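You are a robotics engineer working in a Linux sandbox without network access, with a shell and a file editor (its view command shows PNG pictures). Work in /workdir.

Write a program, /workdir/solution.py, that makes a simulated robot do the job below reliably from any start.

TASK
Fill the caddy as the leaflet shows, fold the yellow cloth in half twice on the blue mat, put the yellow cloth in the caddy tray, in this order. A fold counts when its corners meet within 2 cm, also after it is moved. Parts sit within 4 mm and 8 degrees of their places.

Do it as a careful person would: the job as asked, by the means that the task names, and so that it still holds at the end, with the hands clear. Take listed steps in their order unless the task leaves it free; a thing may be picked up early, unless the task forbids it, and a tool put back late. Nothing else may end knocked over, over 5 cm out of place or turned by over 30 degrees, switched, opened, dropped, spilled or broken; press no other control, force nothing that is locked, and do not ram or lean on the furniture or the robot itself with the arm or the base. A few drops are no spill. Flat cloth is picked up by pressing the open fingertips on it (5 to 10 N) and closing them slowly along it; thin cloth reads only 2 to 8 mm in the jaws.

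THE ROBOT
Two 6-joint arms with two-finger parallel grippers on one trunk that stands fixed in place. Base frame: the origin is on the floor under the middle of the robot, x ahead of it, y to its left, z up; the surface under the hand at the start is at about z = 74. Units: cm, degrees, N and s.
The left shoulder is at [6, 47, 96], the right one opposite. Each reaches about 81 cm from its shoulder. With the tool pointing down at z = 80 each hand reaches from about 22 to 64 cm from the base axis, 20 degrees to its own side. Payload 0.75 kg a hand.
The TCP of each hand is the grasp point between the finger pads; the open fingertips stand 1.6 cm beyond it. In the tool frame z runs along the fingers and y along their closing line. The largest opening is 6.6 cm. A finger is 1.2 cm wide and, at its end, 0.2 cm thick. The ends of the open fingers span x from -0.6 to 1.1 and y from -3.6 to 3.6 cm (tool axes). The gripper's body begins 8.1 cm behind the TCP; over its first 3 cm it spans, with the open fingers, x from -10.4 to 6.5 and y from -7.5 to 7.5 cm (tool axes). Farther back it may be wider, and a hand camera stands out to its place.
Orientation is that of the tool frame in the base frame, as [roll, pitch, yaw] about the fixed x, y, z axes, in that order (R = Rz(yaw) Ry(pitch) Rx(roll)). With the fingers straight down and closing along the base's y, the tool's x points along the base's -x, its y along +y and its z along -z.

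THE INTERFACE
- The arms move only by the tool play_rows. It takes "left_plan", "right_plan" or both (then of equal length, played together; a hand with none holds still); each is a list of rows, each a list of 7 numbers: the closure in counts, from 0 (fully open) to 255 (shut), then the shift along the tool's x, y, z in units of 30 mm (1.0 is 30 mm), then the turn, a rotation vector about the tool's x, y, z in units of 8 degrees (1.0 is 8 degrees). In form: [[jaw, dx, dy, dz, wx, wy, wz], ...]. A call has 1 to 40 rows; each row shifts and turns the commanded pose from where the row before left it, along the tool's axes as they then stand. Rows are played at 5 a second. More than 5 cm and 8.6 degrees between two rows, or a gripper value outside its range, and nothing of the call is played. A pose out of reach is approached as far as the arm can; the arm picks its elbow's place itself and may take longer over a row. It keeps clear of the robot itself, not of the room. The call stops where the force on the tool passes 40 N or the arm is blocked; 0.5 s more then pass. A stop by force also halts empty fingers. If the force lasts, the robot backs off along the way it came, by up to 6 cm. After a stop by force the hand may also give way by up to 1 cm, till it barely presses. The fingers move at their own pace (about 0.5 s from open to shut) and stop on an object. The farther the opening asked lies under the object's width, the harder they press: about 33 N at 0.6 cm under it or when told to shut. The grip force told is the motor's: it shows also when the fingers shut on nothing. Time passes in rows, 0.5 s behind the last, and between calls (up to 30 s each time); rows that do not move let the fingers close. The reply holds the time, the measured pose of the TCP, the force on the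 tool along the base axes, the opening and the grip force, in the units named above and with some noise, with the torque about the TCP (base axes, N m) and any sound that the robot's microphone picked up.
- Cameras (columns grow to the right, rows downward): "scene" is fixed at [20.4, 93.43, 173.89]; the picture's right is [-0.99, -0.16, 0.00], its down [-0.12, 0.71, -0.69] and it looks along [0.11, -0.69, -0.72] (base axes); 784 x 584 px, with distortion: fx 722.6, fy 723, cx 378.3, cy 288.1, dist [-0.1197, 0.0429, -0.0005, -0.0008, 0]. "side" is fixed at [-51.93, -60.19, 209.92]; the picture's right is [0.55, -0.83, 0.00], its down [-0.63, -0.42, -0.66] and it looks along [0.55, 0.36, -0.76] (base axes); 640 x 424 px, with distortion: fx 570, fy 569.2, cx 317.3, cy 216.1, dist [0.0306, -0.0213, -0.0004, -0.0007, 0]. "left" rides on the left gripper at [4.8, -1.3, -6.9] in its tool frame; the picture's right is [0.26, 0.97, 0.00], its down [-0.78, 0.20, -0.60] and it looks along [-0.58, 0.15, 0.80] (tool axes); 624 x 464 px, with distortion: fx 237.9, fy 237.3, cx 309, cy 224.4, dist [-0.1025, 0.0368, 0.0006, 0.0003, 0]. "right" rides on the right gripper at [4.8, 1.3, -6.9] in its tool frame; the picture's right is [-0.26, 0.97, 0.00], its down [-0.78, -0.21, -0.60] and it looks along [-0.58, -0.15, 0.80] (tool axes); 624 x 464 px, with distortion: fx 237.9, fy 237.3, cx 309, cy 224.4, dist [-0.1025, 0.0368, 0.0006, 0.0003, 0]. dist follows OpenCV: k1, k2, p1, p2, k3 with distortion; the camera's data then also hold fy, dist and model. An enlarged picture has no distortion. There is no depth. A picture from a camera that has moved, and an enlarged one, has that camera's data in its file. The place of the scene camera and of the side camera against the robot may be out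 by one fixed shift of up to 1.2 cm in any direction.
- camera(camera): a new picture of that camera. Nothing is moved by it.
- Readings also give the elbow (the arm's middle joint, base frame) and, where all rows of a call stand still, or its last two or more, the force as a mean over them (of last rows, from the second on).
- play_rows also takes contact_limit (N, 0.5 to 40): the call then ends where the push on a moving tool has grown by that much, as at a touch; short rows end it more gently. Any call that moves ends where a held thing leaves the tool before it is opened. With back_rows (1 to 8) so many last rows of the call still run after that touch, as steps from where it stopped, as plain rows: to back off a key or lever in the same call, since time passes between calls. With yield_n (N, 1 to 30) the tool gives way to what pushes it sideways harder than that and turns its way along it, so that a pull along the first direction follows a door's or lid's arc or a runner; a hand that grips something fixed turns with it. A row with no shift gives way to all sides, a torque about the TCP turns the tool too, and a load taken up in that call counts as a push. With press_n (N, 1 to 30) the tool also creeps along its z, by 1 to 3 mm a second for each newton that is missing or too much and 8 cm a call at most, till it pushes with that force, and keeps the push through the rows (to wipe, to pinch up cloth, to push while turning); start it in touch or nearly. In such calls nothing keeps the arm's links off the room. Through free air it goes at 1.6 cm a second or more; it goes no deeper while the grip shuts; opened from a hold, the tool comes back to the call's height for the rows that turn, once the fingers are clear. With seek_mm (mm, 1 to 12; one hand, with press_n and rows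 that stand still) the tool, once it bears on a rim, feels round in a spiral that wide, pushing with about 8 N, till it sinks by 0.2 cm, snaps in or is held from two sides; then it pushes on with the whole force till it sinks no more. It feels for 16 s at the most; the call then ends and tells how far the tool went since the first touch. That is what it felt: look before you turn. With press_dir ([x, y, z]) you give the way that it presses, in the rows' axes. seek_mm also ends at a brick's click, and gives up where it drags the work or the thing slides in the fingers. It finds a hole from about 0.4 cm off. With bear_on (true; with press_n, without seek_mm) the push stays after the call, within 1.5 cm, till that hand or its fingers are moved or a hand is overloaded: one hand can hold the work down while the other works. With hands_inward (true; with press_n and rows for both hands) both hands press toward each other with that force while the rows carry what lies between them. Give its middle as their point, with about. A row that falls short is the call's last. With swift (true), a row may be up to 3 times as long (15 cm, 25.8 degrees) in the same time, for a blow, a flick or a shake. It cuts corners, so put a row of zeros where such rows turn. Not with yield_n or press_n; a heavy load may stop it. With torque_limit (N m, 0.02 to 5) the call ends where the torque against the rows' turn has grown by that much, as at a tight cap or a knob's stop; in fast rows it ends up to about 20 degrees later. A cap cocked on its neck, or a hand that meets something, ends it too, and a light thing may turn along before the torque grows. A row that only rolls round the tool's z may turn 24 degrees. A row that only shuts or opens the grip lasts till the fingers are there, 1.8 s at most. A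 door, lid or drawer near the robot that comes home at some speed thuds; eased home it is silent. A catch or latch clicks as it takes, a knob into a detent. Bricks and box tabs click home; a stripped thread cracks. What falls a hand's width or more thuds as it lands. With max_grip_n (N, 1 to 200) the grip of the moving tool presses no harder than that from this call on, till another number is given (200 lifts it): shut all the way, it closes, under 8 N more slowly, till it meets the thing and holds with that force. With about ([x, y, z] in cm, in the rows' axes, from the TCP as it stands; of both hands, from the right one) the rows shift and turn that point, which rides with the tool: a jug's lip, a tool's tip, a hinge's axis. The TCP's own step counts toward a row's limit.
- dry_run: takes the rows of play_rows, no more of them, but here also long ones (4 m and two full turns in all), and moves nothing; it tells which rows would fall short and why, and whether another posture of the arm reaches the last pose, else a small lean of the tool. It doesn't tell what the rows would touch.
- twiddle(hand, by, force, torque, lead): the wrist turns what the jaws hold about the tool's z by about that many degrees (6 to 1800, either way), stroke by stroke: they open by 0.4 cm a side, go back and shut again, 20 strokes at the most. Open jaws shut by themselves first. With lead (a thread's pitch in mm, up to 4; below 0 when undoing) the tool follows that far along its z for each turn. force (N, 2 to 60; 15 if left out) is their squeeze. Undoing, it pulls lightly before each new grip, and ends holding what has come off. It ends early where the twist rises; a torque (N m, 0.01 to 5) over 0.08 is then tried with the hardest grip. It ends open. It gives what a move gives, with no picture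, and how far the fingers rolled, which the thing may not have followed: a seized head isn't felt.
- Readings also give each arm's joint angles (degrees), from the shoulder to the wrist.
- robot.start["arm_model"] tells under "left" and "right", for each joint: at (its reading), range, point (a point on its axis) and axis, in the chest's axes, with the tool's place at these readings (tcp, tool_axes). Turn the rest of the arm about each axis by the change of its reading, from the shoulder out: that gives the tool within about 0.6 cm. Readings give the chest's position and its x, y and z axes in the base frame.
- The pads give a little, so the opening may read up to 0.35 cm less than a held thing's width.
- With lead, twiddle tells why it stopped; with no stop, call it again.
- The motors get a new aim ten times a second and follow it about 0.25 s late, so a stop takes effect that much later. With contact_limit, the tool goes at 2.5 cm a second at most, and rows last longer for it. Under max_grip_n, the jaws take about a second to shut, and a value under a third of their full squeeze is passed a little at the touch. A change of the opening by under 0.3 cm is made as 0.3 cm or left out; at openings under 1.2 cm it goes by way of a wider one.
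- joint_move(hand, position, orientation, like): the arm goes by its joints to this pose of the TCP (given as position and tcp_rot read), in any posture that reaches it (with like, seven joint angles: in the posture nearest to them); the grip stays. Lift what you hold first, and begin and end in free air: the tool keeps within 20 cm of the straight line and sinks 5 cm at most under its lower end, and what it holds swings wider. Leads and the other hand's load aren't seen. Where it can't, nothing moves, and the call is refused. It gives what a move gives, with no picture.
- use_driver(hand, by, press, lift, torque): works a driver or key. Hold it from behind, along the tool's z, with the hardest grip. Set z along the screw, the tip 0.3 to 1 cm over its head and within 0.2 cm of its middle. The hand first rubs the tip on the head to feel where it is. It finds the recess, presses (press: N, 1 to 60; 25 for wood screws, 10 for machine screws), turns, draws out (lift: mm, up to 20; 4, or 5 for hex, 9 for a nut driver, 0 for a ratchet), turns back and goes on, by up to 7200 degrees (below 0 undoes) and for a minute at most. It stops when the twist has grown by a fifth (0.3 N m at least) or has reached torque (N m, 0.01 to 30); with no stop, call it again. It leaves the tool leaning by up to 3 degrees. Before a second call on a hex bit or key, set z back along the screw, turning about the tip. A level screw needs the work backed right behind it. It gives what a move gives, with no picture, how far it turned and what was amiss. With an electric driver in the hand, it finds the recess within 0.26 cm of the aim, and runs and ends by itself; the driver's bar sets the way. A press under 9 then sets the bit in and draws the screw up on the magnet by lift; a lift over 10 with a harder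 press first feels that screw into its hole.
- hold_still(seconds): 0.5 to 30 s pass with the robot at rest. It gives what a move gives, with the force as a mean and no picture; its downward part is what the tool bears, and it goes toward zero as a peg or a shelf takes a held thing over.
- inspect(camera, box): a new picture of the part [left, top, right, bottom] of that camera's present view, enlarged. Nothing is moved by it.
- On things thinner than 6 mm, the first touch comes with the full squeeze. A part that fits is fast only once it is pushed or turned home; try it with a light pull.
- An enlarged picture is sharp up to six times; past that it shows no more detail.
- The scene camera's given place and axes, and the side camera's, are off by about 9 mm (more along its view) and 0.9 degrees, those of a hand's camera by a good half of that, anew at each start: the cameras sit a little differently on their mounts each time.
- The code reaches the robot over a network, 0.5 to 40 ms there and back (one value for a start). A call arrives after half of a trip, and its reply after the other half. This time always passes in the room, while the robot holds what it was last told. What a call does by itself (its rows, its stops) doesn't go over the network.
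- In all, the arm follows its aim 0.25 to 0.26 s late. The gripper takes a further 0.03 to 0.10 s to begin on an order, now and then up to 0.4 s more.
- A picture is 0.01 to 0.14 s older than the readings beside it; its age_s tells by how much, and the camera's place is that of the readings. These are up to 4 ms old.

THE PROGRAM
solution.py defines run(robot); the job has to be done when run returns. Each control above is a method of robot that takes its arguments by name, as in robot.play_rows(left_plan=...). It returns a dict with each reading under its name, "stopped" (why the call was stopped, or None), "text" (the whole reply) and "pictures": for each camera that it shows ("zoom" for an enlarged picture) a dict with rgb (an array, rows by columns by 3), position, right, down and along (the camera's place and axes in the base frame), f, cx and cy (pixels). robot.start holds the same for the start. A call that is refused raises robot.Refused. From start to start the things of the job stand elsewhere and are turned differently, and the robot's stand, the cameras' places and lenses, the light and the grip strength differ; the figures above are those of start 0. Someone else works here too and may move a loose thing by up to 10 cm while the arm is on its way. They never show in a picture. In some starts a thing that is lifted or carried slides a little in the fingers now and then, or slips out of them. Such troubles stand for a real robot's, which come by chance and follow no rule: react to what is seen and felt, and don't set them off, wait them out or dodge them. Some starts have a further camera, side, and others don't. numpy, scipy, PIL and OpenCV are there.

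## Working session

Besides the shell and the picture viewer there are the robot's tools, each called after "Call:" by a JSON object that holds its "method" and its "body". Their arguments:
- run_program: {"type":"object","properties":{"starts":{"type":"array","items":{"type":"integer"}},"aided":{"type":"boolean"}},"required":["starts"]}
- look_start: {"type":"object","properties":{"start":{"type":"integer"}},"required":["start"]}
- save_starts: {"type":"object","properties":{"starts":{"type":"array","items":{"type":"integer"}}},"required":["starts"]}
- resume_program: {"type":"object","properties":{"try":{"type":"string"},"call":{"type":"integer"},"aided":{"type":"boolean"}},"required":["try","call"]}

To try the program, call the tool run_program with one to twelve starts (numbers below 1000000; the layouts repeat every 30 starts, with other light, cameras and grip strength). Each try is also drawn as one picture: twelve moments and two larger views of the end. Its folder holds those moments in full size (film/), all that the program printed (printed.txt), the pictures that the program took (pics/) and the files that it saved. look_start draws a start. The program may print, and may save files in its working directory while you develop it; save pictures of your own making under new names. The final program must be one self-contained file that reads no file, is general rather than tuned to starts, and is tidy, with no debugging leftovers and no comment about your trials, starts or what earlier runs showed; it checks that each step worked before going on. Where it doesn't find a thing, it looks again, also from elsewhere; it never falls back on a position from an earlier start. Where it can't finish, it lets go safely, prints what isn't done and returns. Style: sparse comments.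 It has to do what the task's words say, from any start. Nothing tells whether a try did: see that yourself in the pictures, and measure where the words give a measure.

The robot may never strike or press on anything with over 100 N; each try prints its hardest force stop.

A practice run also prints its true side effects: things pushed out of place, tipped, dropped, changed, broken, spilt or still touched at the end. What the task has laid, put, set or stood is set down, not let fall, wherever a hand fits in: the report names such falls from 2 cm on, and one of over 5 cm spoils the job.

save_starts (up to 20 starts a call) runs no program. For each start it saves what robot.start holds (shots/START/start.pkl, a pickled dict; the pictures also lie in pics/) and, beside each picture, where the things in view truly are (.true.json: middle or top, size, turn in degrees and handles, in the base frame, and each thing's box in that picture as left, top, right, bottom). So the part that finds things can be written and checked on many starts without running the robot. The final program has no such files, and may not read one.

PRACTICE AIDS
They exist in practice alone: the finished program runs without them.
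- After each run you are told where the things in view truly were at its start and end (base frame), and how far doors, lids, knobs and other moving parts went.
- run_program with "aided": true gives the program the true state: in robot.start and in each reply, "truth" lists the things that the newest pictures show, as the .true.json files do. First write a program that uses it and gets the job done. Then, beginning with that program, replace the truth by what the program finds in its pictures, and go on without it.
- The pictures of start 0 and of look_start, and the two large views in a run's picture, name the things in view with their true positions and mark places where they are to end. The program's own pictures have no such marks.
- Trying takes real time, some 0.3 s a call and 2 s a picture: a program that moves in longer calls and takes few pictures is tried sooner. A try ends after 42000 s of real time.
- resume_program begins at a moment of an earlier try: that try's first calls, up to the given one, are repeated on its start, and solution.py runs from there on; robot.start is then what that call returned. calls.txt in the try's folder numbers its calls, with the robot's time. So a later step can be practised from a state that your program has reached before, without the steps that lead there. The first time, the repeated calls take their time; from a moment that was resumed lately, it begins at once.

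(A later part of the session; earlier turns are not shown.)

```bash
cd /workdir && cat src/p1_core.py src/p6_cloth.py
```

```text
"""Fill the caddy, fold the yellow cloth twice on the mat and lay it in the caddy's tray.

Lengths are in cm and angles in degrees. A tool pose is [x, y, z, lean_x, lean_y, spin]:
the fingers point down, are spun about the vertical and then lean toward (lean_x, lean_y).
"""
from collections import namedtuple
from contextlib import suppress
from itertools import product

import cv2
import numpy as np
from scipy import ndimage
from scipy.spatial import KDTree
from scipy.spatial.transform import Rotation

TABLE = 74.0
MAT_TOP = TABLE + 0.15
MAT_SIZE = np.array([40.0, 37.0])
MAT_COLOUR = np.float32([74, 104, 135])
CADDY_SIZE = np.array([24.0, 26.8])
WALL_TOP = TABLE + 2.2
RIM = TABLE + 3.0
FLOOR = TABLE + 0.4
WELL_ROW = 10.4
STAND_FRONT, STAND_TOP = 17.5, 83.0

# In the leaflet's order. Each is a round body with a cap; well is its place along the caddy's row.
Item = namedtuple("Item", "name colour label width shoulder cap cap_width height well")
ITEMS = (
    Item("air duster", "red", "red", 4.4, 9.6, "red", 1.4, 11.8, -8.6),
    Item("putty pot", "green", "green", 3.8, 5.6, "green", 3.8, 5.6, -3.2),
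    Item("screen spray", "teal", "teal", 3.2, 7.8, "white", 1.7, 10.6, 1.6),
    Item("swab tube", "white", "dark", 2.7, 8.1, "white", 2.7, 8.1, 5.9),
    Item("keyboard brush", "orange", "orange", 2.2, 5.4, "dark", 1.8, 7.7, 9.7),
)


class Trouble(Exception):
    """A step did not work."""


# ---------------------------------------------------------------- geometry

def first(pair):
    return pair[0]


def norm(v):
    return np.linalg.norm(v, axis=-1)


def unit(v):
    return np.asarray(v) / np.maximum(norm(v), 1e-9)[..., None]


def heading(angle):
    return np.stack([np.cos(np.radians(angle)), np.sin(np.radians(angle))], -1)


def bearing(v):
    return np.degrees(np.arctan2(v[..., 1], v[..., 0]))


def left_of(v):
    return np.stack([-v[..., 1], v[..., 0]], -1)


def wrap(angle, period=360):
    return (angle + period / 2) % period - period / 2


def at_height(xy, z):
    xy = np.asarray(xy, float)[..., :2]
    return np.concatenate([xy, np.broadcast_to(np.asarray(z)[..., None], xy[..., :1].shape)], -1)


def placed(place, points):
    """Points of a thing that stands at place = [x, y, yaw], in the base frame."""
    points = np.array(points, float)
    ex = heading(place[2])
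    points[..., :2] = place[:2] + points[..., :1] * ex + points[..., 1:2] * left_of(ex)
    return points


def rot(vector):
    return Rotation.from_rotvec(np.radians(vector)).as_matrix()


def frame(position, axes):
    out = np.zeros(np.shape(axes)[:-2] + (4, 4))
    out[..., :3, :3], out[..., :3, 3], out[..., 3, 3] = axes, position, 1
    return out


def pose(xy, z, spin, lean=(0, 0)):
    return np.array([xy[0], xy[1], z, lean[0], lean[1], spin], float)


def shifted(tool, xy=(0, 0), z=0):
    return tool + [xy[0], xy[1], z, 0, 0, 0]


def raised(tool, z):
    return shifted(tool, z=max(z - tool[2], 0))


def pose_frame(tool):
    return frame(tool[:3], rot([tool[4], -tool[3], 0]) @ rot([0, 0, tool[5]]) @ np.diag([-1, 1, -1]))


def frame_pose(matrix):
    along = matrix[:3, 2]
    lean = unit(along[:2]) * np.degrees(np.arctan2(norm(along[:2]), -along[2]))
    spin = bearing(-rot([-lean[1], lean[0], 0]) @ matrix[:3, 0])
    return np.r_[matrix[:3, 3], lean, spin]


def robust_fit(misfit, start, mean, spread, noise, rounds=6):
    """Gauss-Newton with a Gaussian prior and Cauchy weights. Gives the fit and its covariance."""
    x = np.array(start, float)
    prior = 1 / np.asarray(spread, float) ** 2
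    for _ in range(rounds):
        r = misfit(x)
        slope = np.stack([(misfit(x + 1e-3 * e) - r) / 1e-3 for e in np.eye(len(x))], 1)
        step = np.zeros(len(x))
        for _ in range(4):
            left = r + slope @ step
            scale = 2 * max(noise, np.median(np.abs(left)))
            weight = 1 / (1 + (left / scale) ** 2) / noise ** 2
            normal = slope.T @ (weight[:, None] * slope) + np.diag(prior)
            step = -np.linalg.solve(normal, slope.T @ (weight * r) + prior * (x - mean))
        x += step
        if np.abs(slope @ step).max() < 0.1 * noise:
            break
    return x, np.linalg.inv(normal)


# ---------------------------------------------------------------- arms

class Arm:
    """One arm. Its poses are true ones: the readings corrected by the fitted errors."""

    UPPER, CRANK, FORE, HAND = 30.585, 11.227, 30.0, 19.98
    OPEN = 6.6
    FRICTION = np.array([0.15, 1.0, 0.4, 0.2, 0.25, 0.15])
    # joint zeros, shift and tilt of the base, shift and turn of the camera
    ERROR_SPREAD = np.array([1, 1, 1, 3, 3, 3, .5, .5, .15, .3, .3, .6, .6, .6, .4, .4, .4])

    def __init__(self, robot, name):
        self.robot, self.name = robot, name
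        self.side = 1 if name == "left" else -1
        self.shoulder = np.array([6.0, 47.0 * self.side, 96.0])
        self.error = np.zeros(len(self.ERROR_SPREAD))
        self.balance = np.ones(3, np.float32)
        self.lead = np.zeros(6)
        self.note(robot.start)
        self.opening = self.OPEN if self.grip < 5 else 0.0

    def note(self, reply):
        def read(key):
            return np.array(reply[f"{self.name}_{key}"], float)
        self.joints = np.delete(read("joint angles"), 2)
        self.joints[[0, 3, 5]] *= -self.side
        self.reading = frame(read("position"),
                             Rotation.from_euler("xyz", read("tcp_rot"), degrees=True).as_matrix())
        self.gap, self.grip, self.force = read("finger_gap"), read("grasp_force"), read("force")

    def chain(self, joints):
        waist, upper, elbow, twist, pitch, roll = np.moveaxis(np.radians(joints), -1, 0)
        bent, fore = upper + np.radians(self.CRANK), upper + elbow
        out = self.UPPER * np.sin(bent) + self.FORE * np.sin(fore)
        up = self.UPPER * np.cos(bent) + self.FORE * np.cos(fore)
        axes = (Rotation.from_euler("ZY", np.stack([waist, fore], -1))
                * Rotation.from_euler("ZYZ", np.stack([twist, pitch, roll], -1))).as_matrix()
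        wrist = self.shoulder + np.stack([out * np.cos(waist), out * np.sin(waist), up], -1)
        return frame(wrist + self.HAND * axes[..., 2], axes)

    def base(self, error):
        tilt = rot([error[9], error[10], 0])
        return frame(self.shoulder + error[6:9] - tilt @ self.shoulder, tilt)

    def corrected(self, joints, reading, error):
        return (self.base(error) @ self.chain(joints + error[:6])
                @ np.linalg.inv(self.chain(joints)) @ reading)

    def camera(self, joints, reading, error):
        return self.corrected(joints, reading, error) @ frame(error[11:14], rot(error[14:]))

    @property
    def tool(self):
        return self.corrected(self.joints, self.reading, self.error)

    @property
    def pose(self):
        return self.unwound(frame_pose(self.tool))

    def outward(self, point):
        return unit(np.asarray(point)[..., :2] - self.shoulder[:2])

    def unwound(self, tool):
        ahead = bearing(self.outward(tool))
        return np.r_[tool[:5], ahead + wrap(tool[5] - ahead)]

    def stretch(self, tool):
        """How far the wrist is from the shoulder in this pose."""
        target = np.linalg.inv(self.base(self.error)) @ pose_frame(tool)
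        return norm(target[:3, 3] - self.HAND * target[:3, 2] - self.shoulder)

    def joints_for(self, tool):
        target = np.linalg.inv(self.base(self.error)) @ pose_frame(tool)
        wrist = target[:3, 3] - self.HAND * target[:3, 2] - self.shoulder
        a, b, c = self.UPPER, self.FORE, min(norm(wrist), self.UPPER + self.FORE - 0.02)
        waist = bearing(wrist)
        upper = np.degrees(np.arctan2(norm(wrist[:2]), wrist[2])
                           - np.arccos((a * a + c * c - b * b) / (2 * a * c))) - self.CRANK
        elbow = np.degrees(np.arccos((c * c - a * a - b * b) / (2 * a * b))) + self.CRANK
        hand = rot([0, -upper - elbow, 0]) @ rot([0, 0, -waist]) @ target[:3, :3]
        twist = bearing(hand[:, 2])
        hand = rot([0, 0, -twist]) @ hand
        pitch, roll = np.degrees(np.arctan2([hand[0, 2], hand[1, 0]], [hand[2, 2], hand[1, 1]]))
        return np.array([waist, upper, elbow, twist, pitch, roll]) - self.error[:6]

    def reaches(self, tool, stretch=59.0):
        joints = self.joints_for(tool)
        return (22 < self.stretch(tool) < stretch and 12 < joints[4] < 120
                and abs(joints[3]) < 140 and abs(joints[5]) < 165)

    def turning(self, start, end, count):
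        """Poses on which each joint turns evenly, so that the wrist never passes through straight."""
        joints = np.linspace(self.joints_for(start), self.joints_for(end), count + 1)[1:] + self.error[:6]
        return [raised(frame_pose(matrix), min(start[2], end[2])) for matrix in self.base(self.error) @ self.chain(joints)]

    def leg(self, start, end, count):
        line = list(np.linspace(start, end, count + 1)[1:])
        return line if min(self.joints_for(tool)[4] for tool in line) > 10 else self.turning(start, end, count)

    def aims(self, path):
        """Joint aims for a path, each running ahead by what the joint's friction holds back."""
        joints = np.unwrap([self.joints_for(tool) for tool in [self.pose, *path]], period=360, axis=0)
        aims = [joints[0] + self.lead]
        for before, after in zip(joints, joints[1:]):
            self.lead = np.clip(self.lead + 3 * (after - before), -self.FRICTION, self.FRICTION)
            aims.append(after + self.lead)
        return np.array(aims)

    def row(self, step=(0, 0, 0, 0, 0, 0)):
        return [float(np.clip(255 * (1 - self.opening / self.OPEN), 0, 255)), *map(float, step)]

    def play(self, rows, **options):
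        reply = self.robot.play_rows(**{f"{self.name}_plan": rows}, **options)
        self.note(reply)
        return reply

    def move(self, *stops, step=4.0, **options):
        poses, path = [self.pose, *map(self.unwound, stops)], []
        for start, end in zip(poses, poses[1:]):
            path += self.leg(start, end, row_count(end - start, step))
        return follow({self: path}, **options)

    def swing(self, tool, wait=1):
        count = int(np.abs(self.joints_for(tool) - self.joints_for(self.pose)).max() / 8) + 1
        return follow({self: self.turning(self.pose, tool, count)}, wait=wait)

    def untangle(self):
        """Go back to the first posture if the wrist has flipped over."""
        if self.joints[4] < 0 or abs(self.joints[3]) > 150:
            self.play([self.row([*self.tool[2, :3], 0, 0, 0])] * 4)
            home = [list(self.robot.start[f"{self.name}_{key}"]) for key in ("position", "tcp_rot", "joint angles")]
            self.note(self.robot.joint_move(hand=self.name, position=home[0], orientation=home[1], like=home[2]))

    def settle(self, tool, within=0.12, tries=8, point=(0, 0, 0), height=None):
        """Correct until the given point of the tool is where this pose would have it."""
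        for _ in range(tries):
            off = ((self.tool - pose_frame(tool)) @ [*point, 1])[:3]
            if norm(off[:2]) < within and abs(off[2]) < (height or 2 * within):
                return True
            self.move(tool, wait=1)
        return False

    def press(self, rows, force, **options):
        down = [float(part) for part in -self.tool[2, :3]]
        return self.play(rows, press_n=force, press_dir=down, **options)

    def jaws(self, opening, rows=1, wait=2, **options):
        plan = []
        for self.opening in np.linspace(self.opening, opening, rows + 1)[1:]:
            plan.append(self.row())
        return self.play(plan + [self.row()] * wait, **options)


def row_count(ways, step):
    return np.maximum(norm(ways[..., :3]) / step, norm(ways[..., 3:]) / 7).astype(int) + 1


def steps_between(frames):
    local = np.linalg.inv(frames[:-1]) @ frames[1:]
    turns = Rotation.from_matrix(local[:, :3, :3]).as_rotvec(degrees=True)
    return np.c_[local[:, :3, 3] / 3, turns / 8]


def follow(paths, wait=0, **options):
    """Move one or both arms along paths of equal length. Gives why it stopped, or None."""
    aims = {arm: arm.aims(path) for arm, path in paths.items()}
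    steps = np.array([steps_between(arm.chain(aim)) for arm, aim in aims.items()])
    turns = np.abs(np.diff(list(aims.values()), axis=1)).max(-1)
    parts = np.max([norm(steps[..., :3]) / 1.6, norm(steps[..., 3:]), turns / 25], (0, 1)).astype(int) + 1
    plans = {}
    for arm, aim in aims.items():
        fine = [aim[:1]] + [np.linspace(a, b, n + 1)[1:] for a, b, n in zip(aim, aim[1:], parts)]
        rows = [arm.row(step) for step in steps_between(arm.chain(np.concatenate(fine)))]
        plans[f"{arm.name}_plan"] = rows + [arm.row()] * wait
    for row in range(0, parts.sum() + wait, 40):
        reply = arm.robot.play_rows(**{k: rows[row:row + 40] for k, rows in plans.items()}, **options)
        for arm in paths:
            arm.note(reply)
        if reply["stopped"]:
            return reply["stopped"]
    return None



# ---------------------------------------------------------------- seeing and holding cloth

CLOTH = 29.5
TIP = 1.6

Corner = namedtuple("Corner", "point inward blunt")
# Its corners go round from the near right by the far right; tips are the rim's nearest points to them.
Outline = namedtuple("Outline", "corners tips sides yaw")


class Patch:
    """The cloth as it lies on the table, seen from above."""

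    CELL = 0.15

    def __init__(self, views, near, level=MAT_TOP + 0.3, grounds=("blue", "wood")):
        spots = grid(near, 45, self.CELL)
        yellow, ground = np.zeros((2,) + spots.shape[:2], bool)
        for view in views:
            pixels = view.project(at_height(spots, level))
            yellow |= sample(view.mask("yellow"), pixels) > 0.5
            ground |= sample(sum(map(view.mask, grounds)) > 0, pixels) > 0.5
        ground = cv2.morphologyEx(np.uint8(ground), cv2.MORPH_OPEN, disc(2)) > 0
        mask = ndimage.binary_fill_holes(largest(cv2.morphologyEx(np.uint8(yellow & ~ground), cv2.MORPH_CLOSE, disc(2))))
        self.points, self.area = spots[mask], mask.sum() * self.CELL ** 2
        if self.area < 15:
            raise Trouble("the cloth is not in view")
        columns, rows = cv2.findContours(np.uint8(mask), cv2.RETR_EXTERNAL, cv2.CHAIN_APPROX_NONE)[0][0][:, 0].T
        self.middle, self.rim = self.points.mean(0), spots[rows, columns]
        self.bare = cv2.dilate(np.uint8(ground), disc(5))[rows, columns] > 0
        self.tree = KDTree(self.points)

    def inward(self, point, radius=4):
        return unit(self.points[self.tree.query_ball_point(point, radius)].mean(0) - point)

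    def corner(self, way, near=None, span=np.inf):
        """Where the rim's sides meet. Blunt tells how unlike a square corner it is: 1 is 12 degrees or 0.6 cm amiss."""
        point = self.farthest(way, near, span)
        rim = np.roll(self.rim, -norm(self.rim - point).argmin(), 0) - point
        sides = [side[np.abs(np.maximum.accumulate(norm(side)) - 3.7) < 2] for side in (rim, rim[::-1])]
        if min(map(len, sides)) < 5:
            return Corner(point, -unit(way), np.inf)
        ways = np.array([unit((norm(side) - norm(side).mean()) @ side) for side in sides])
        normals = left_of(ways)
        vertex = np.linalg.lstsq(normals, [side.mean(0) @ n for side, n in zip(sides, normals)], rcond=None)[0]
        blunt = max(abs(np.degrees(np.arcsin(ways[0] @ ways[1]))) / 12, (norm(rim - vertex).min() - 0.2) / 0.6)
        if blunt > 1.5:
            return Corner(point, self.inward(point), blunt)
        return Corner(point + vertex, unit(ways.sum(0)), blunt)

    def farthest(self, way, near=None, span=np.inf):
        rim = self.rim if near is None else self.rim[self.bare & (norm(self.rim - near) < span)]
        if not len(rim):
            raise Trouble("the cloth's corner is not where it was")
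        return rim[rim @ unit(way) > (rim @ unit(way)).max() - 0.1].mean(0)

    def outline(self, yaw):
        """The four straight sides that fit the rim."""
        yaw += wrap(cv2.minAreaRect(np.float32(self.rim))[2] - yaw, 90)
        ends, lines = [self.farthest(heading(yaw + turn)) for turn in (-135, -45, 45, 135, -135)], []
        for start, end in zip(ends, ends[1:]):
            along, aside = local(np.r_[(start + end) / 2, bearing(end - start)], self.rim).T
            side = self.rim[(np.abs(along) < 0.4 * norm(end - start)) & (aside < 4)]
            line = cv2.fitLine(np.float32([start, *side, end]), cv2.DIST_HUBER, 0.3, 0.01, 0.01)[:, 0]
            lines.append(np.cross([*line[2:], 1], [*line[:2], 0]) * np.sign(line[:2] @ (end - start)))
        corners = np.cross(np.roll(lines, 1, 0), lines)
        corners = corners[:, :2] / np.maximum(corners[:, 2:], 0.01)
        tips = np.array([self.rim[norm(self.rim - corner).argmin()] for corner in corners])
        return Outline(corners, tips, norm(np.roll(corners, -1, 0) - corners), yaw)


def largest(mask):
    labels, _ = ndimage.label(mask)
    return labels == 1 + np.bincount(labels.ravel(), minlength=2)[1:].argmax()


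def lowest_corner(views, grip):
    """A point a little above the lowest one of the cloth that hangs from the grip."""
    heights = np.arange(max(grip[2] - 1.45 * CLOTH, RIM + 2), grip[2] - 0.3 * CLOTH, 0.3)
    spots = np.array([at_height(grid(grip, 13, 0.3), z) for z in heights])
    votes, fingers = np.zeros(spots.shape[:3]), np.all([view.mask("dark") for view in views], 0)
    for view in views:
        near = cv2.dilate(cv2.erode(np.uint8(view.mask("yellow")), disc(1)), disc(16))
        yellow = cv2.dilate(cv2.erode(near & view.mask("straw"), disc(1)), disc(3))
        votes += sample(np.maximum(yellow, 0.6 * fingers), view.project(spots))
    hull = spots[largest(votes > 2.5)]
    if len(hull) < 300:
        raise Trouble("the hanging cloth's lowest corner was not seen")
    tip = np.median(hull[hull[:, 2] < hull[0, 2] + 0.1], 0)
    return tip + 2.0 * unit(hull[norm(hull - tip) < 3.5].mean(0) - tip)


def fingertips(arm):
    return (arm.tool @ [0, 0, TIP, 1])[:3]


def check_hold(*arms):
    for arm in arms:
        if arm.gap < 0.035:
            raise Trouble(f"the {arm.name} hand does not hold the cloth")


def hand_cloud(arm, tool):
    matrix, wrist = pose_frame(tool), backed(tool, arm.HAND)[:3]
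    way = at_height(-arm.outward(wrist), 0.5)
    forearm = wrist + block((0, 12), (-3, 3), (-3, 3)) @ [way, at_height(left_of(way), 0), (0, 0, 1)]
    return np.concatenate([hand_points(arm.OPEN) @ matrix[:3, :3].T + matrix[:3, 3], forearm])


def dangling(arm, point, spin, lean=(0, 0)):
    """The pose with the fingertips at this point in the air, leaning farther out only where it must."""
    out = arm.outward(point)
    most = min(48 + 3 * (point[2] - TABLE), 90) - lean @ out
    for short in range(30):
        for tilt in sorted(np.arange(-40, max(most, 1), 3), key=abs):
            tool = backed(pose(point[:2] - short * out, point[2], spin, lean + tilt * out), TIP)
            if arm.stretch(tool) < 60 and arm.reaches(tool, 57.5 + norm(tool[3:5]) / 18):
                return tool
    raise Trouble(f"the {arm.name} hand cannot hold the cloth there")


def tilted(point, spin, tilt):
    """The pose with both fingertips at this point."""
    return backed(pose(point, point[2], spin, tilt * heading(spin)), TIP)


def level(point, way, back=0):
    """The pose with level fingers that point this way, at the point or so far short of it."""
    return backed(pose(point, point[2], way, 90 * heading(way)), back)


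def rolled(point, yaw, roll=0, tilt=0):
    """The pose with the fingertips on the point and the wrist rolled to the right and tilted back."""
    axes = rot([0, 0, yaw]) @ rot([roll, 0, 0]) @ rot([0, -tilt, 0]) @ np.diag([-1, 1, -1])
    return backed(frame_pose(frame(point, axes)), TIP)


def scooping(xy, z, yaw, roll, tilt):
    """The rolled pose, half open, whose lower fingertip is this high over the mat."""
    lower = rolled(at_height(xy, MAT_TOP + 0.15 + 0.5 * np.sin(np.radians(tilt)) + z), yaw, roll, tilt)
    return np.r_[(pose_frame(lower) @ [0, 1.7, 0, 1])[:3], lower[3:]]


def sweep(stops, step=3.0, wait=1):
    """Move one or both hands through their stops, keeping time with each other."""
    legs = {arm: [arm.pose, *map(arm.unwound, poses)] for arm, poses in stops.items()}
    counts = row_count(np.diff(list(legs.values()), axis=1), step).max(0)
    paths = {arm: sum(map(arm.leg, poses, poses[1:], counts), []) for arm, poses in legs.items()}
    holders = [arm for arm in paths if arm.opening == 0 and arm.gap > 0.08]
    for _ in range(4):
        stopped = follow(paths, wait=wait)
        if not stopped:
            return
        check_hold(*holders)
        if "left the tool" not in stopped:
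            break
        done = sum(norm(np.array(path)[:, :3] - arm.pose[:3]) for arm, path in paths.items()).argmin()
        paths = {arm: path[done:] for arm, path in paths.items()}
    raise Trouble("a move was stopped")


def press(plans, force):
    """Play rows with the fingertips of one or both hands pressed down."""
    down = unit(-sum(arm.tool[2, :3] for arm in plans)).tolist()
    reply = next(iter(plans)).robot.play_rows(
        **{f"{arm.name}_plan": rows for arm, rows in plans.items()}, press_n=force, press_dir=down)
    for arm in plans:
        arm.note(reply)
    if reply["stopped"] and "left the tool" not in reply["stopped"]:
        raise Trouble("a hand was stopped on the cloth")


def stroke(arm, way, opening, count):
    """Rows that take the hand this way along the table while its jaws go to the opening."""
    step, rows = np.r_[at_height(way, 0) @ arm.tool[:3, :3] / 3 / count, 0, 0, 0], []
    for arm.opening in np.linspace(arm.opening, opening, count + 1)[1:]:
        rows.append(arm.row(step))
    return rows + [arm.row()]


def rocking(arm, angle):
    return [arm.row((0, 0, 0, angle / 8, 0, 0)), arm.row()]


def slope(arm):
    """By how many degrees the fingertips are out of level."""
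    return np.degrees(-arm.tool[2, 1] / arm.tool[2, 2])


def touch(tools, opening, force):
    for arm in tools:
        arm.opening = opening
    sweep({arm: [shifted(tool, z=1.5)] for arm, tool in tools.items()})
    for arm, tool in tools.items():
        arm.settle(shifted(tool, z=0.6), 0.2, 3, height=0.4)
    press({arm: [arm.row()] * 5 for arm in tools}, force)


def pinch(tools, openings, force=8):
    """Pinch up cloth, from ever wider openings until it holds. A narrow one takes only the top layer."""
    for opening in openings:
        touch(tools, opening, force)
        mark('pressed', next(iter(tools)), aim=np.array([backed(t, -TIP)[:2] for t in tools.values()]))  # dev
        press({arm: rocking(arm, slope(arm)) + stroke(arm, (0, 0), 0, 6) for arm in tools}, force)
        follow({arm: [shifted(arm.pose, z=z) for z in (0, 0.7, 1.4, 2.2)] for arm in tools}, wait=1)
        mark('pinched', next(iter(tools)), opening=opening, gap=[10 * arm.gap for arm in tools])  # dev
        if all(arm.gap > 0.11 for arm in tools):
            return
    for arm in tools:
        arm.jaws(opening)
    raise Trouble("a hand does not get hold of the cloth")


def release(*arms, way=(0, 0)):
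    for arm in arms:
        arm.opening = 2.5
    sweep({arm: [arm.pose] * 2 for arm in arms})
    ways = {arm: way - (2 + norm(way)) * arm.outward(arm.pose) * (arm.stretch(arm.pose) > 58) for arm in arms}
    follow({arm: [shifted(arm.pose, min(z / 4, 1) * ways[arm], z) for z in (2, 4, 7, 11)] for arm in arms})
```

```bash
cd /workdir && cat src/p7_fold.py
```

```text
# ---------------------------------------------------------------- folding

def excess(values):
    return np.maximum(values, 0).max(-1)


def bending(hang):
    """Distances and elevations from an edge that bend a cloth over it this far below the grip."""
    free = np.hypot(hang + 3, 9), 90 + bearing(np.array([hang + 3, 9]))
    return [free, *[(hang, elevation) for elevation in (90, 65, 40, 20, 40, 65, 90)], free]


class Folding:
    """The bench is where both hands can spread the cloth: x runs away from its near right corner, y to the left."""

    def __init__(self, table):
        self.table, self.left, self.right = table, table.left, table.right
        self.bench = self.choose_bench()
        self.yaw = self.bench[2]
        self.ahead, self.across = heading(self.yaw), heading(self.yaw + 90)
        self.tried = []

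    def choose_bench(self):
        left, right, mat, caddy = self.left, self.right, self.table.mat, self.table.caddy
        spots, options = grid(mat[:2] - CLOTH / 2, 16, 1.0).reshape(-1, 1, 2), []
        for yaw in range(-30, 22, 3):
            def at(*points):
                return spots + placed(np.array([0, 0, yaw]), CLOTH * np.array(points))

            def distance(arm, *points):
                return norm(at(*points) - arm.shoulder[:2])

            off_mat = outside(mat, MAT_SIZE, at(*[(x, y) for x in (0, 0.5, 1) for y in (0, 1)]))
            lean = np.clip((distance(right, (0, 0)) - 57) / 10, 0, 1)
            lacking = np.max([excess(distance(right, (0, 0)) - 68), excess(distance(right, (0.7, 0)) - 77),
                              excess(24 - distance(left, (0, 1))), excess(distance(left, (0.85, 0.55)) - 70),
                              excess(distance(left, (0.3, 0.5)) - 54), excess(off_mat - 3),
                              excess(28 + 3 * lean - at((0, 0))[..., 0]), excess(28 - at((0, 1))[..., 0]),
                              excess(3.5 - outside(caddy, CADDY_SIZE, at(*[(x / 7, 0) for x in range(8)])))], 0)
            cost = (20 * lacking + np.maximum(off_mat + 2, 0).sum(-1) + 0.3 * excess(distance(right, (0, 0)) - 59)
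                    + 3 * excess(distance(right, (0.5, -0.3)) - 57.5))
            options.append((cost.min(), *spots[cost.argmin(), 0], yaw))
        return np.array(min(options)[1:])

    def at(self, x, y, z=0):
        return placed(self.bench, [x, y, MAT_TOP + z])

    def clear(self, arm, tool, room=2):
        """The pose, raised until the hand is clear of what stands on the table."""
        options = (shifted(tool, z=z) for z in range(16))
        return next((t for t in options if self.table.room(arm, t, hand_points(2.5)) > room), tool)

    def stand_by(self):
        arm, rest = self.right, pose((32, -28), 97, 40)
        if norm(arm.pose[:3] - rest[:3]) > 4:
            arm.move(raised(arm.pose, CLEAR - 4), raised(shifted(arm.pose, -6 * arm.outward(arm.pose)), CLEAR))
            arm.swing(rest)

    def peer(self, arm, point, distance, turn=0):
        """Look at the point from as nearly straight above as the arm can."""
        ahead = arm.outward(point)
        point = point[:2] - 0.1 * distance * heading(bearing(ahead) + turn)
        stances = [facing(at_height(point, TABLE), distance, bearing(ahead) + turn, tilt * ahead)
                   for tilt in range(-10, 61, 5)]
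        stance = next((s for s in stances if arm.reaches(s, 58)), within_reach(arm, stances[4]))
        arm.opening = arm.OPEN
        sweep({arm: [raised(arm.pose, min(stance[2], CLEAR)), self.clear(arm, stance)]}, 4)
        return look(arm)

    def close_up(self, point, way, tilt=35):
        """An enlarged picture of the point, looking this way at a slant."""
        arm, point = self.left, at_height(point, MAT_TOP + 0.5)
        arm.opening = arm.OPEN
        stance = self.clear(arm, within_reach(arm, facing(point, 24, way, tilt * heading(way))))
        sweep({arm: [raised(arm.pose, stance[2]), stance]}, 4)
        return magnify(look(arm), point, 6)

    def find_cloth(self, near, distance=44):
        self.stand_by()
        views, patch = [], None
        for turn, elsewhere in ((0, (14, 14)), (50, (14, -10)), (-50, (14, 38)), (0, None)):
            views.append(self.peer(self.left, near, distance, turn))
            try:
                patch = Patch(views, near)
            except Trouble:
                near = elsewhere and self.at(*elsewhere)
                continue
            if patch.bare.mean() > 0.97:
                break
            near = (patch.middle + patch.rim[~patch.bare].mean(0)) / 2
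        if patch is None:
            raise Trouble("the cloth was not found")
        return patch

    def pinches(self, arm, point, ridges, count=1):
        """The best poses with both fingertips on the point, closing about square to a ridge, with their cost."""
        options = [((turn / 10) ** 2 + (tilt / 40) ** 2 + (heading(ridge) @ arm.outward(point) < -0.3), ridge + turn, tilt)
                   for ridge in ridges for turn in range(-40, 41, 8) for tilt in range(-44, 49, 4)]
        found = []
        for cost, yaw, tilt in sorted(options):
            tool = tilted(at_height(point, MAT_TOP), yaw, tilt)
            if (len(found) < count and arm.stretch(tool) < 60 and arm.reaches(tool, 57.5 + abs(tilt) / 18)
                    and min(self.table.room(arm, shifted(tool, z=z), hand_points(arm.OPEN)) for z in (0, 6)) > 1):
                found.append((cost, tool))
        if not found:
            raise Trouble(f"the {arm.name} hand does not reach the cloth")
        return found

    def pinch_pair(self, aims):
        """For each arm's point and ridge, a pose that leaves room for the other hand."""
        right, left = self.right, self.left
        first, second = (self.pinches(arm, *aims[arm], 60) for arm in (right, left))
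        trees = [KDTree(hand_cloud(right, tool)) for _, tool in first]
        clouds = [np.concatenate([hand_cloud(left, shifted(tool, z=z)) for z in (0, 4, 8)]) for _, tool in second]
        for _, i, j in sorted((a[0] + b[0], i, j) for i, a in enumerate(first) for j, b in enumerate(second)):
            if trees[i].query(clouds[j], distance_upper_bound=2.5)[0].min() > 2.5:
                return {right: first[i][1], left: second[j][1]}
        raise Trouble("there is no room for both hands")

    def reaching(self, arm, points, spins, least=6):
        """The least tilted pose on the first point from which the hand also gets to the others."""
        for tilt, spin in product(range(int(least), 49, 2), spins):
            tools = [tilted(at_height(point, MAT_TOP), spin, tilt) for point in points]
            if all(arm.reaches(tool, 57.5 + tilt / 18) and self.table.room(arm, tool, hand_points(4.5)) > 0.5
                   for tool in tools):
                return tools[0]
        raise Trouble(f"the {arm.name} hand does not reach the cloth")

    def both_reaching(self, right_aim, left_aim):
        """Hands that press together share one direction in their own axes, so they are tilted about alike."""
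        tool = self.reaching(self.right, *right_aim)
        return {self.right: tool, self.left: self.reaching(self.left, *left_aim, max(norm(tool[3:5]) - 24, 6))}

    def approach(self, tools):
        """Bring the hands over these poses, the left one first."""
        left, right = self.left, self.right
        if left in tools:
            sweep({left: [raised(left.pose, TABLE + 8), shifted(tools[left], z=7)]}, 4, wait=0)
        else:
            park(left)
        if right in tools:
            right.swing(shifted(tools[right], -8 * right.outward(tools[right]), 13))
            sweep({right: [shifted(tools[right], z=7)]}, wait=0)

    def carry(self, span, *stops, step=4.5, leans=(15, 15), over=None):
        """Move both hands, this far apart, through stops (x, z) over the bench or another place."""
        left, right = self.left, self.right
        over = np.r_[self.at(0, min((CLOTH - span) / 2, 3))[:2], self.yaw] if over is None else over
        across = heading(over[2] + 90)
        rights = [self.clear(right, dangling(right, placed(over, [x, 0, MAT_TOP + z]), over[2] + 90, leans[0] * across))
                  for x, z in stops]
        lefts = [dangling(left, backed(shifted(tool, span * across), -TIP)[:3], over[2] - 90, -leans[1] * across)
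                 for tool in rights]
        sweep({right: rights, left: lefts}, step)

    def over_stand(self, span, *stops, **options):
        """Carry through stops (distance, elevation) from the front edge of the robot's own stand."""
        stops = [(0, STAND_TOP - MAT_TOP) + distance * heading(180 - elevation) for distance, elevation in stops]
        self.carry(span, *stops, over=np.array([STAND_FRONT, -span / 2, 0]), **options)

    def straighten(self, span, hang, **options):
        """A hanging edge keeps the curl of lying and would tuck under. Bending it over an edge takes that out."""
        self.over_stand(span, *bending(hang), **options)

    def put_down(self):
        """Lay whatever the hands hold on the mat and draw them back."""
        holders = [arm for arm in (self.right, self.left) if arm.opening == 0]
        if self.right not in holders:
            self.stand_by()
        elif self.left not in holders:
            park(self.left)
        span = min(norm(fingertips(self.left) - fingertips(self.right)) - 1, 24) if len(holders) == 2 else 12
        if holders:
            high = max(fingertips(arm)[2] for arm in holders) - MAT_TOP
            stops = (18, max(high, 16)), (28, max(high - 8, 16)), (24, min(high, 25)), (12, 11), (1, 3)
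            try:
                sweep({arm: [self.clear(arm, dangling(arm, self.at(x, 3 + span * (arm is self.left), z),
                                                      self.yaw - 60 * arm.side)) for x, z in stops]
                       for arm in holders}, 4.5)
            finally:
                release(*holders)
            self.stand_by()

    def take_rim(self, patch):
        """The left hand pinches the cloth where it sticks out farthest."""
        left, rim = self.left, patch.rim[::3]
        cost = (sum(norm(rim - spot) < 4 for spot in self.tried[-2:]) + ~patch.bare[::3] - norm(rim - patch.middle) / 50
                + 3 * (outside(self.table.caddy, CADDY_SIZE, rim) < 6) + 3 * (norm(rim - left.shoulder[:2]) > 66)
                + 3 * (rim[:, 0] < STAND_FRONT + 10) + 2 * (outside(self.table.mat, MAT_SIZE, rim) > 3))
        spot = rim[cost.argmin()]
        self.tried.append(spot)
        inward = patch.inward(spot)
        tool = self.pinches(left, spot + 3.5 * inward, bearing(inward) + np.arange(0, 360, 90))[0][1]
        sweep({left: [shifted(tool, z=12)]}, 4, wait=0)
        pinch({left: tool}, (3.5, 4.5, 6))

    def find_tip(self, holder, taker, near, way, back, heights):
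        views = []
        for turn, z in zip((18, -18, 0), heights):
            around = way - turn * taker.side
            aim = around + 8 * taker.side
            tool = pose(near[:2] - back * heading(around), z + 0.17 * back, aim, 80 * heading(aim))
            taker.swing(self.clear(taker, tool))
            views.append(look(taker))
        return lowest_corner(views, fingertips(holder))

    def take_tip(self, holder, taker):
        """One hand lets the cloth hang and the other takes its lowest corner. Gives the length between them."""
        def aloft(arm, y):
            point = np.array([38.0, y * arm.side, 126.0])
            return dangling(arm, point, bearing(arm.outward(point)))

        if taker.opening == 0:
            sweep({holder: [aloft(holder, 7)], taker: [aloft(taker, 7)]}, 4, wait=0)
            taker.jaws(taker.OPEN)
            sweep({taker: [aloft(taker, 24)]}, 4, wait=0)
        else:
            sweep({holder: [dangling(holder, fingertips(holder) + [0, 0, 28], holder.pose[5]), aloft(holder, 7)]},
                  4, wait=0)
        top = backed(aloft(holder, 7), -TIP)[:3]
        way = bearing(taker.outward(top)) - 42 * taker.side
        taker.opening = taker.OPEN
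        tip = self.find_tip(holder, taker, top, way, 21, (95, 92, 89))
        mark('length', None, length=norm(tip - top))  # dev
        turn = wrap(way + 180 - bearing(tip - top))
        turn -= np.clip(turn, -40, 40)
        goal = top + [0, 0, 95 - tip[2]]
        if goal[2] < 110:
            raise Trouble("the cloth hangs in a bundle")
        sweep({holder: [dangling(holder, goal, holder.pose[5] + turn)]}, wait=2)
        grasp = self.find_tip(holder, taker, goal + rot([0, 0, turn]) @ (tip - top), way, 13, (94.5, 93, 91))
        mark('tip', None, tip=grasp)  # dev
        if not 88 < grasp[2] < goal[2] - 13 or not taker.reaches(level(grasp, way), 60):
            raise Trouble("the hanging corner is out of reach")
        sweep({taker: [level(grasp, way, 7), level(grasp, way, -0.5)]}, 2)
        taker.settle(level(grasp, way, -0.5), 0.4, 2, height=0.3)
        taker.jaws(0, rows=4)
        mark('caught', taker, gap=10 * taker.gap)  # dev
        return norm(fingertips(holder) - grasp)

    def take_diagonal(self):
        """Pass the cloth from hand to hand until they hold opposite corners."""
        holder, taker = self.left, self.right
        for count in range(5):
            length = self.take_tip(holder, taker)
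            if count and length > 1.12 * CLOTH:
                return length
            holder, taker = taker, holder
        raise Trouble("the cloth does not hang open")

    def lay_triangle(self, span):
        """Draw the two free corners open over an edge, and lay them down one on the other."""
        self.over_stand(span - 6, (30, 120))
        self.over_stand(span, (19, 115), (17, 60), (28, 12))
        mark('combed')  # dev
        self.over_stand(span, (33, 60), (31, 100))
        self.carry(span, (27, 26), (20, 20), (4, 5), (1, 3), over=np.r_[self.at(0, 2)[:2], self.yaw])
        release(self.left)

    def open_triangle(self):
        """The left hand takes only the upper of the two corners and turns it up like a page."""
        left, anchor = self.left, fingertips(self.right)
        patch = Patch([self.peer(left, self.at(15, 19), 36)], self.at(14, 14))
        apex = patch.rim[patch.rim @ self.ahead > (patch.rim @ self.ahead).max() - 4]
        spot = apex.mean(0) - P['apex'] * self.ahead
        mark('trail', left, spot=spot, wide=np.ptp(apex @ self.across), far=norm(spot - anchor[:2]))  # dev
        if np.ptp(apex @ self.across) > 16 or norm(spot - anchor[:2]) < CLOTH - 11:
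            raise Trouble("no corner trails behind")
        tool = self.pinches(left, spot, [self.yaw + P['ridge']])[0][1]
        sweep({left: [shifted(tool, z=12)]}, 4, wait=0)
        pinch({left: tool}, (2.8, 3.1, 3.4, 3.8, 4.2))
        edge = fingertips(left) - anchor
        sweep({left: [dangling(left, anchor + rot(at_height(-angle * self.across, 0)) @ edge, tool[5])
                      for angle in (30, 60, 90)]})
        mark('paged', left)  # dev

    def spread(self):
        """Hang the cloth from both hands and draw it away over the mat, so that its free corners lie near."""
< truncated lines 281-282 >
...arm.pose[5])] for arm in (self.left, self.right)},
              4, wait=0)
        self.carry(span - 1, (8, 31))
        self.straighten(span, 19.3)
        self.carry(span, (-4, 31))
        mark('hung')  # dev
        self.carry(span, (-3, 28), (4, 24.5), (12, 17), (21, 7), (26, 2))
        release(self.left, self.right, way=3 * self.ahead)

    def stretch(self, outline):
        """Press on two opposite corners and draw them apart, to their places on the bench."""
        starts, ends = outline.corners[[0, 2]], placed(self.bench, [[-P['over']] * 2, [CLOTH + P['over']] * 2])
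        depths = (norm(outline.tips[[0, 2]] - starts) + 4.5) * [1, -1]
        starts, ends = (pair + np.outer(depths, unit(pair[1] - pair[0])) for pair in (starts, ends))
        arms = self.right, self.left
        tools = self.both_reaching(*[(way, bearing(arm.outward(way[1])) + sorted(range(-50, 51, 10), key=abs))
                                     for arm, *way in zip(arms, starts, ends)])
        self.approach(tools)
        touch(tools, 1.3, 3)
        count = int(norm(ends - starts).max() / 0.8) + 1
        press({arm: stroke(arm, way, 1.3, count) for arm, way in zip(arms, ends - starts)}, 3)
        mark('pulled', None, ways=ends - starts, force=np.array([arm.force for arm in arms]))  # dev
        follow({arm: [shifted(arm.pose, z=z) for z in (2, 5)] for arm in arms})

    def smooth(self, tip, way):
        """One fingertip holds the cloth while the other strokes its corner out and presses it."""
        options = []
        for arm in (self.left, self.right):
            with suppress(Trouble):
                cost, tool = self.pinches(arm, tip - 2 * way, bearing(way) + np.array([90, -90]))[0]
                options.append((cost + 3 * (arm is self.right), arm, tool))
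        if options:
            _, arm, tool = min(options, key=first)
            side = np.sign(pose_frame(tool)[:2, 1] @ way)
            way = side * unit(pose_frame(tool)[:2, 1])
            tools = {arm: shifted(tool, -2.6 * way)}
            self.approach(tools)
            touch(tools, 1.3, 4)
            press({arm: rocking(arm, slope(arm) - 3 * side) + stroke(arm, 2.6 * way, arm.OPEN, 6)
                   + rocking(arm, 4.5 * side)}, 4)
            arm.move(shifted(arm.pose, z=4))
            self.stand_by()

    def turn_over(self, outline):
        """Scoop up the near corners and spread the cloth anew. What was tucked under then lies on top."""
        aims = {}
        for arm, tip, turn in ((self.right, outline.tips[0], 45), (self.left, outline.tips[3], -45)):
            aims[arm] = tip + P['scoop'] * heading(outline.yaw + turn), [outline.yaw + 3 * turn, outline.yaw - turn][:1]
        tools = self.pinch_pair(aims)
        self.approach(tools)
        for arm, tool in tools.items():
            tip = Patch([look(arm)], tool).farthest(heading(outline.yaw + 135 * arm.side), aims[arm][0], 5)
            moved = tip - outline.tips[0 if arm is self.right else 3]
            mark('hover', None, moved=moved)  # dev
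            pinch({arm: shifted(tool, moved * (arm is self.left))}, (5, 6.6))
        self.spread()

    def pass_crease(self, outline, ends, way):
        """The left hand pinches the middle line's right end and passes it on. Gives its pose for the other end."""
        left, right, across = self.left, self.right, heading(way)
        spot = ends[0] + P['inside'] * across
        options = ((shift, tilted(at_height(spot - (2.6 + shift) * across, MAT_TOP + 3.7), way, tilt))
                   for shift in range(12) for tilt in range(40, 61, 5))
        shift, grip = next(((s, t) for s, t in options if right.reaches(t, 59)), (None, None))
        if grip is None:
            raise Trouble("the right hand does not reach the cloth")
        tools = {left: self.reaching(left, [spot], [way - 180])}
        self.approach(tools)
        pinch(tools, [P['open1']])
        offer = tilted(at_height(spot - shift * across, MAT_TOP + 5), way - 180, 35)
        sweep({left: [shifted(tools[left], z=5), offer]}, 1.5)
        grip[:3] += left.pose[:3] - offer[:3]
        right.opening = 5
        right.swing(shifted(grip, -9 * across, 10))
        sweep({right: [shifted(grip, -3 * across, 4), grip]}, 1.5)
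        right.settle(grip, 0.25, 3, height=0.3)
        mark('astride', right)  # dev
        mark('hung')  # dev
        right.jaws(0, rows=4)
        mark('passed', right, gap=[10 * right.gap, 10 * left.gap], shift=shift, tilt=norm(grip[3:5]))  # dev
        check_hold(right)
        left.jaws(2.5)
        sweep({left: [backed(left.pose, 8)], right: [self.clear(right, shifted(grip, z=-2), 0.8)]}, 2)
        edge = Patch([self.peer(left, ends[1] - shift * across, 26, -90)], ends[1])
        far, near = (edge.corner(corner - outline.corners.mean(0)).point for corner in outline.corners[2:])
        rim = edge.rim[np.abs(norm(edge.rim - far) - norm(edge.rim - near)) < 0.4]
        end = rim[(rim @ across).argmax()]
        mark('edge', None, corners=np.array([far, near]), end=end)  # dev
        way = bearing(fingertips(right)[:2] - end)
        return self.reaching(left, [end + 3 * heading(way)], [way])

    def first_fold(self, outline):
        """Lift the cloth by both ends of its middle line, so that its halves hang together, and lay them down."""
        arms = right, left = self.right, self.left
        ends = (outline.corners[[0, 3]] + outline.corners[[1, 2]]) / 2
        way = bearing(ends[1] - ends[0])
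        try:
            tools = self.both_reaching(([ends[0] + 3 * heading(way)], [way]), ([ends[1] - 3 * heading(way)], [way - 180]))
            if P['pass']: raise Trouble()  # dev
        except Trouble:
            tools = {left: self.pass_crease(outline, ends, way)}
        self.approach(tools)
        pinch(tools, [P['open1']])
        sweep({arm: [shifted(arm.pose, z=MAT_TOP + 15 - fingertips(arm)[2])] for arm in arms}, 2)
        span = max(norm(fingertips(left) - fingertips(right)), CLOTH - 7)
        leans = [norm(arm.pose[3:5]) for arm in arms]
        mark('hung1', left, span=span, leans=leans)  # dev
        self.straighten(span, 7.5, leans=leans)
        mark('combed1', None)  # dev
        self.carry(span, (-7, 16), (-4, 13), (2, 10), (9, 4.5), (13, 2), (16, 1.5), step=3, leans=leans)
        check_hold(left, right)
        release(left, right, way=3 * self.ahead)

    def crease_grasp(self, crease, yaw):
        """Roll and tilt with which the right hand can slip a finger under the crease, or None."""
        hand = hand_points(3.4)
        for roll, tilt in ((42, 12), (42, 22), (36, 12), (36, 22), (42, 32), (36, 32), (30, 32), (30, 40)):
            tools = [scooping(crease + x * heading(yaw + 90), 0, yaw, roll, tilt) for x in (-1.5, 1.6)]
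            if all(self.right.reaches(t, 59.5) for t in tools) and self.table.room(self.right, tools[0], hand) > 0.5:
                return roll, tilt
        return None

    def choose_lay(self, yaw):
        """Where on the mat the second crease is to lie, so that both hands get there."""
        spots = grid(self.table.mat, 20, 1.0).reshape(-1, 2)
        outline = placed(np.array([0, 0, yaw]), [(x, y) for x in (-7.4, 7.4) for y in (-1, 15)])
        off_mat = outside(self.table.mat, MAT_SIZE, spots[:, None] + outline).max(1)
        wrist = spots + 21.6 * np.sin(np.radians(P['roll'])) * heading(yaw - 90)
        reach = norm(spots - self.right.shoulder[:2])
        cost = (np.maximum(off_mat + 3.5, 0) ** 2 + np.maximum(norm(wrist - self.left.shoulder[:2]) - 58, 0) ** 2
                + np.maximum(reach - 71, 0) ** 2 + 0.1 * reach
                + 0.1 * np.maximum(10 - outside(self.table.caddy, CADDY_SIZE, spots), 0) ** 2)
        for spot in spots[cost.argsort()[:200]]:
            if all(self.crease_grasp(spot + x * heading(yaw + 90), yaw) for x in (-1, 1)):
                return spot
        raise Trouble("no place on the mat suits both hands")

    def second_fold(self):
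        """Lift the strip by its middle, so that its halves hang together, and lay them down sideways."""
        left = self.left
        strip = self.find_cloth(self.at(8, 15), 30).outline(self.yaw)
        mark('strip', None, sides=strip.sides, lack=norm(strip.tips - strip.corners), corners=strip.corners)  # dev
        for end, turn in zip(strip.corners[[0, 3]], (0, -45)):  # dev
            self.close_up(end, self.yaw + turn)  # dev
            mark('close1', None, end=end)  # dev
        if np.abs(strip.sides - [CLOTH / 2, CLOTH] * 2).max() > 2.5:
            raise Trouble("the first fold is not even")
        ends = (strip.corners[[0, 1]] + strip.corners[[3, 2]]) / 2
        yaw = bearing(strip.corners[2] - strip.corners[1]) - 90
        across = heading(yaw + 90)
        tool = rolled(at_height(ends[0] + P['along'] * (ends[1] - ends[0]), MAT_TOP + 0.2), yaw)
        crease = self.choose_lay(yaw)
        self.approach({left: tool})
        pinch({left: tool}, [P['open2']] * 2, P['force2'])
        if left.gap < 0.2:
            raise Trouble("the pinch missed the strip's lower layer")

        def stop(y, z, roll=0):
            return rolled(at_height(crease + (y + 2.5) * across, MAT_TOP + z), yaw, roll)

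        sweep({left: [shifted(tool, z=15)]}, 2)
        mark('draped', left)  # dev
        sweep({left: [rolled([STAND_FRONT, 15, STAND_TOP] + distance * rot([0, elevation, 0]) @ [-1, 0, 0], 83)
                      for distance, elevation in bending(P['hang2'])]})
        mark('combed2', left)  # dev
        sweep({left: [stop(P['run'], 15), stop(P['run'], 13.2)]}, 2)
        mark('over', left)  # dev
        sweep({left: [stop(9, P['skim']), stop(5, 7, P['roll'] / 5), stop(1.5, 3.3, P['roll'] * 0.7), stop(0, P['low'], P['roll'])]}, P['speed'])
        mark('down', left, crease=crease)  # dev
        check_hold(left)
        left.jaws(1.6)
        left.move(shifted(left.pose, -P['push'] * across, 3), shifted(left.pose, -P['push'] * across, 6), step=1.5)
        return crease + 7 * across, yaw

    def store(self, near, yaw):
        """Take the folded cloth by its second crease and draw it low over the wall into the tray."""
        right, caddy = self.right, self.table.caddy
        square = Patch([self.peer(self.left, near, 26)], near, MAT_TOP + 0.7)
        outline = square.outline(yaw)
        yaw = outline.yaw
        ahead, across = heading(yaw), heading(yaw + 90)
        band = square.points[np.abs((square.points - square.middle) @ ahead) < 1]
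        crease = square.middle + ((band - square.middle) @ across).min() * across
        lean = self.crease_grasp(crease, yaw)
        mark('square', None, yaw=yaw, sides=outline.sides, area=square.area, crease=crease, lean=lean)  # dev
        self.close_up(square.farthest(across - ahead), yaw - 45)  # dev
        mark('close2', None)  # dev
        if np.abs(outline.sides - CLOTH / 2).max() > 3:
            raise Trouble("the second fold is not even")
        if lean is None:
            raise Trouble("the right hand does not reach the folded cloth")
        park(self.left)
        right.opening = 3.4

        def low(y, z):
            return scooping(crease + y * across, z, yaw, *lean)

        right.swing(low(-3, 12))
        sweep({right: [low(-1.5, 1.2)]})
        right.settle(low(-1.5, 0.15), 0.3, 3, height=0.12)
        sweep({right: [low(P['deep'], 0)]}, 1)
        mark('under', right, tool=low(P['deep'], 0))  # dev
        rows = []
        for right.opening in np.linspace(3.4, 0, 5)[1:]:
            rows.append(right.row((0, -0.07, 0, 0, 0, 0)))
        right.play(rows + [right.row()] * 2)
        sweep({right: [shifted(right.pose, z=2)]}, 1)
        mark('taken', right)  # dev
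        check_hold(right)

        def over(u, z):
            return rolled(placed(caddy, [u, -3.3, TABLE + z]), caddy[2] + 90, *lean)

        sweep({right: [over(-15, 4.5), over(-8, 4), over(0, 2.7), over(5.5, 1.8)]}, 1.5)
        mark('in', right)  # dev
        check_hold(right)
        right.jaws(1.6)
        right.move(shifted(right.pose, 3 * heading(caddy[2]), 3), shifted(right.pose, 4 * heading(caddy[2]), 12), step=1.5)
        square = Patch([self.peer(right, placed(caddy, [0, -3]), 26)], caddy, FLOOR + 0.7)
        mark('stored', None)  # dev
        self.stand_by()
        self.close_up(square.farthest(heading(caddy[2] + 225)), caddy[2] + 45)
        mark('close3', None)  # dev

    def take_back(self):
        """Lift the cloth out of the tray and lay it on the mat."""
        right, tray = self.right, placed(self.table.caddy, [0, -3])
        park(self.left)
        patch = Patch([self.peer(right, tray, 26)], tray, FLOOR + 0.7)
        spot = placed(self.table.caddy, np.clip(local(self.table.caddy, patch.middle) - 4, (-6, -8), (6, 0)))
        tool = shifted(self.pinches(right, spot, [bearing(right.outward(spot))])[0][1], z=0.7)
        sweep({right: [shifted(tool, z=10)]}, 4, wait=0)
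        pinch({right: tool}, (3.4, 4.5, 6))
        sweep({right: [dangling(right, at_height(placed(self.table.caddy, [u, -7]), TABLE + z), tool[5])
                       for u, z in ((-7, 12), (-14, 22))]})

    def measure(self, tag):
        """The cloth as it lies, and its outline if it is about open."""
        patch = self.find_cloth(self.at(13, 14)[:2])
        outline = patch.outline(self.yaw)
        mark(tag, None, sides=outline.sides, lack=norm(outline.tips - outline.corners), area=patch.area / 8.7, corners=outline.corners)  # dev
        about_open = (patch.area > 0.62 * CLOTH ** 2 and norm(outline.tips - outline.corners).max() < 8
                      and np.abs(outline.sides - CLOTH).max() < 9)
        return patch, outline if about_open else None

    def lay_flat(self):
        """Gives the outline of the cloth once it lies quite flat on the bench."""
        patch, outline = self.measure('found')
        if not outline:
            self.take_rim(patch)
            self.lay_triangle(self.take_diagonal() - 1)
            self.open_triangle()
            self.spread()
            outline = self.measure('spread')[1]
        for count in range(3):
            if outline:
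                self.stretch(outline)
                outline = self.measure('stretched')[1]
            if outline:
                for corner, tip in zip(outline.corners, outline.tips):
                    if norm(corner - tip) > P['lack']:
                        self.smooth(tip, unit(corner - outline.corners.mean(0)))
                outline = self.measure('smoothed')[1]
            if not outline:
                break
            if norm(outline.tips - outline.corners).max() < P['flat'] and np.abs(outline.sides - CLOTH).max() < 1.3:
                return outline
            self.turn_over(outline)
            outline = self.measure('turned')[1]
        raise Trouble("the cloth does not lie flat")

    def fold_and_store(self):
        self.first_fold(self.lay_flat())
        self.store(*self.second_fold())
```

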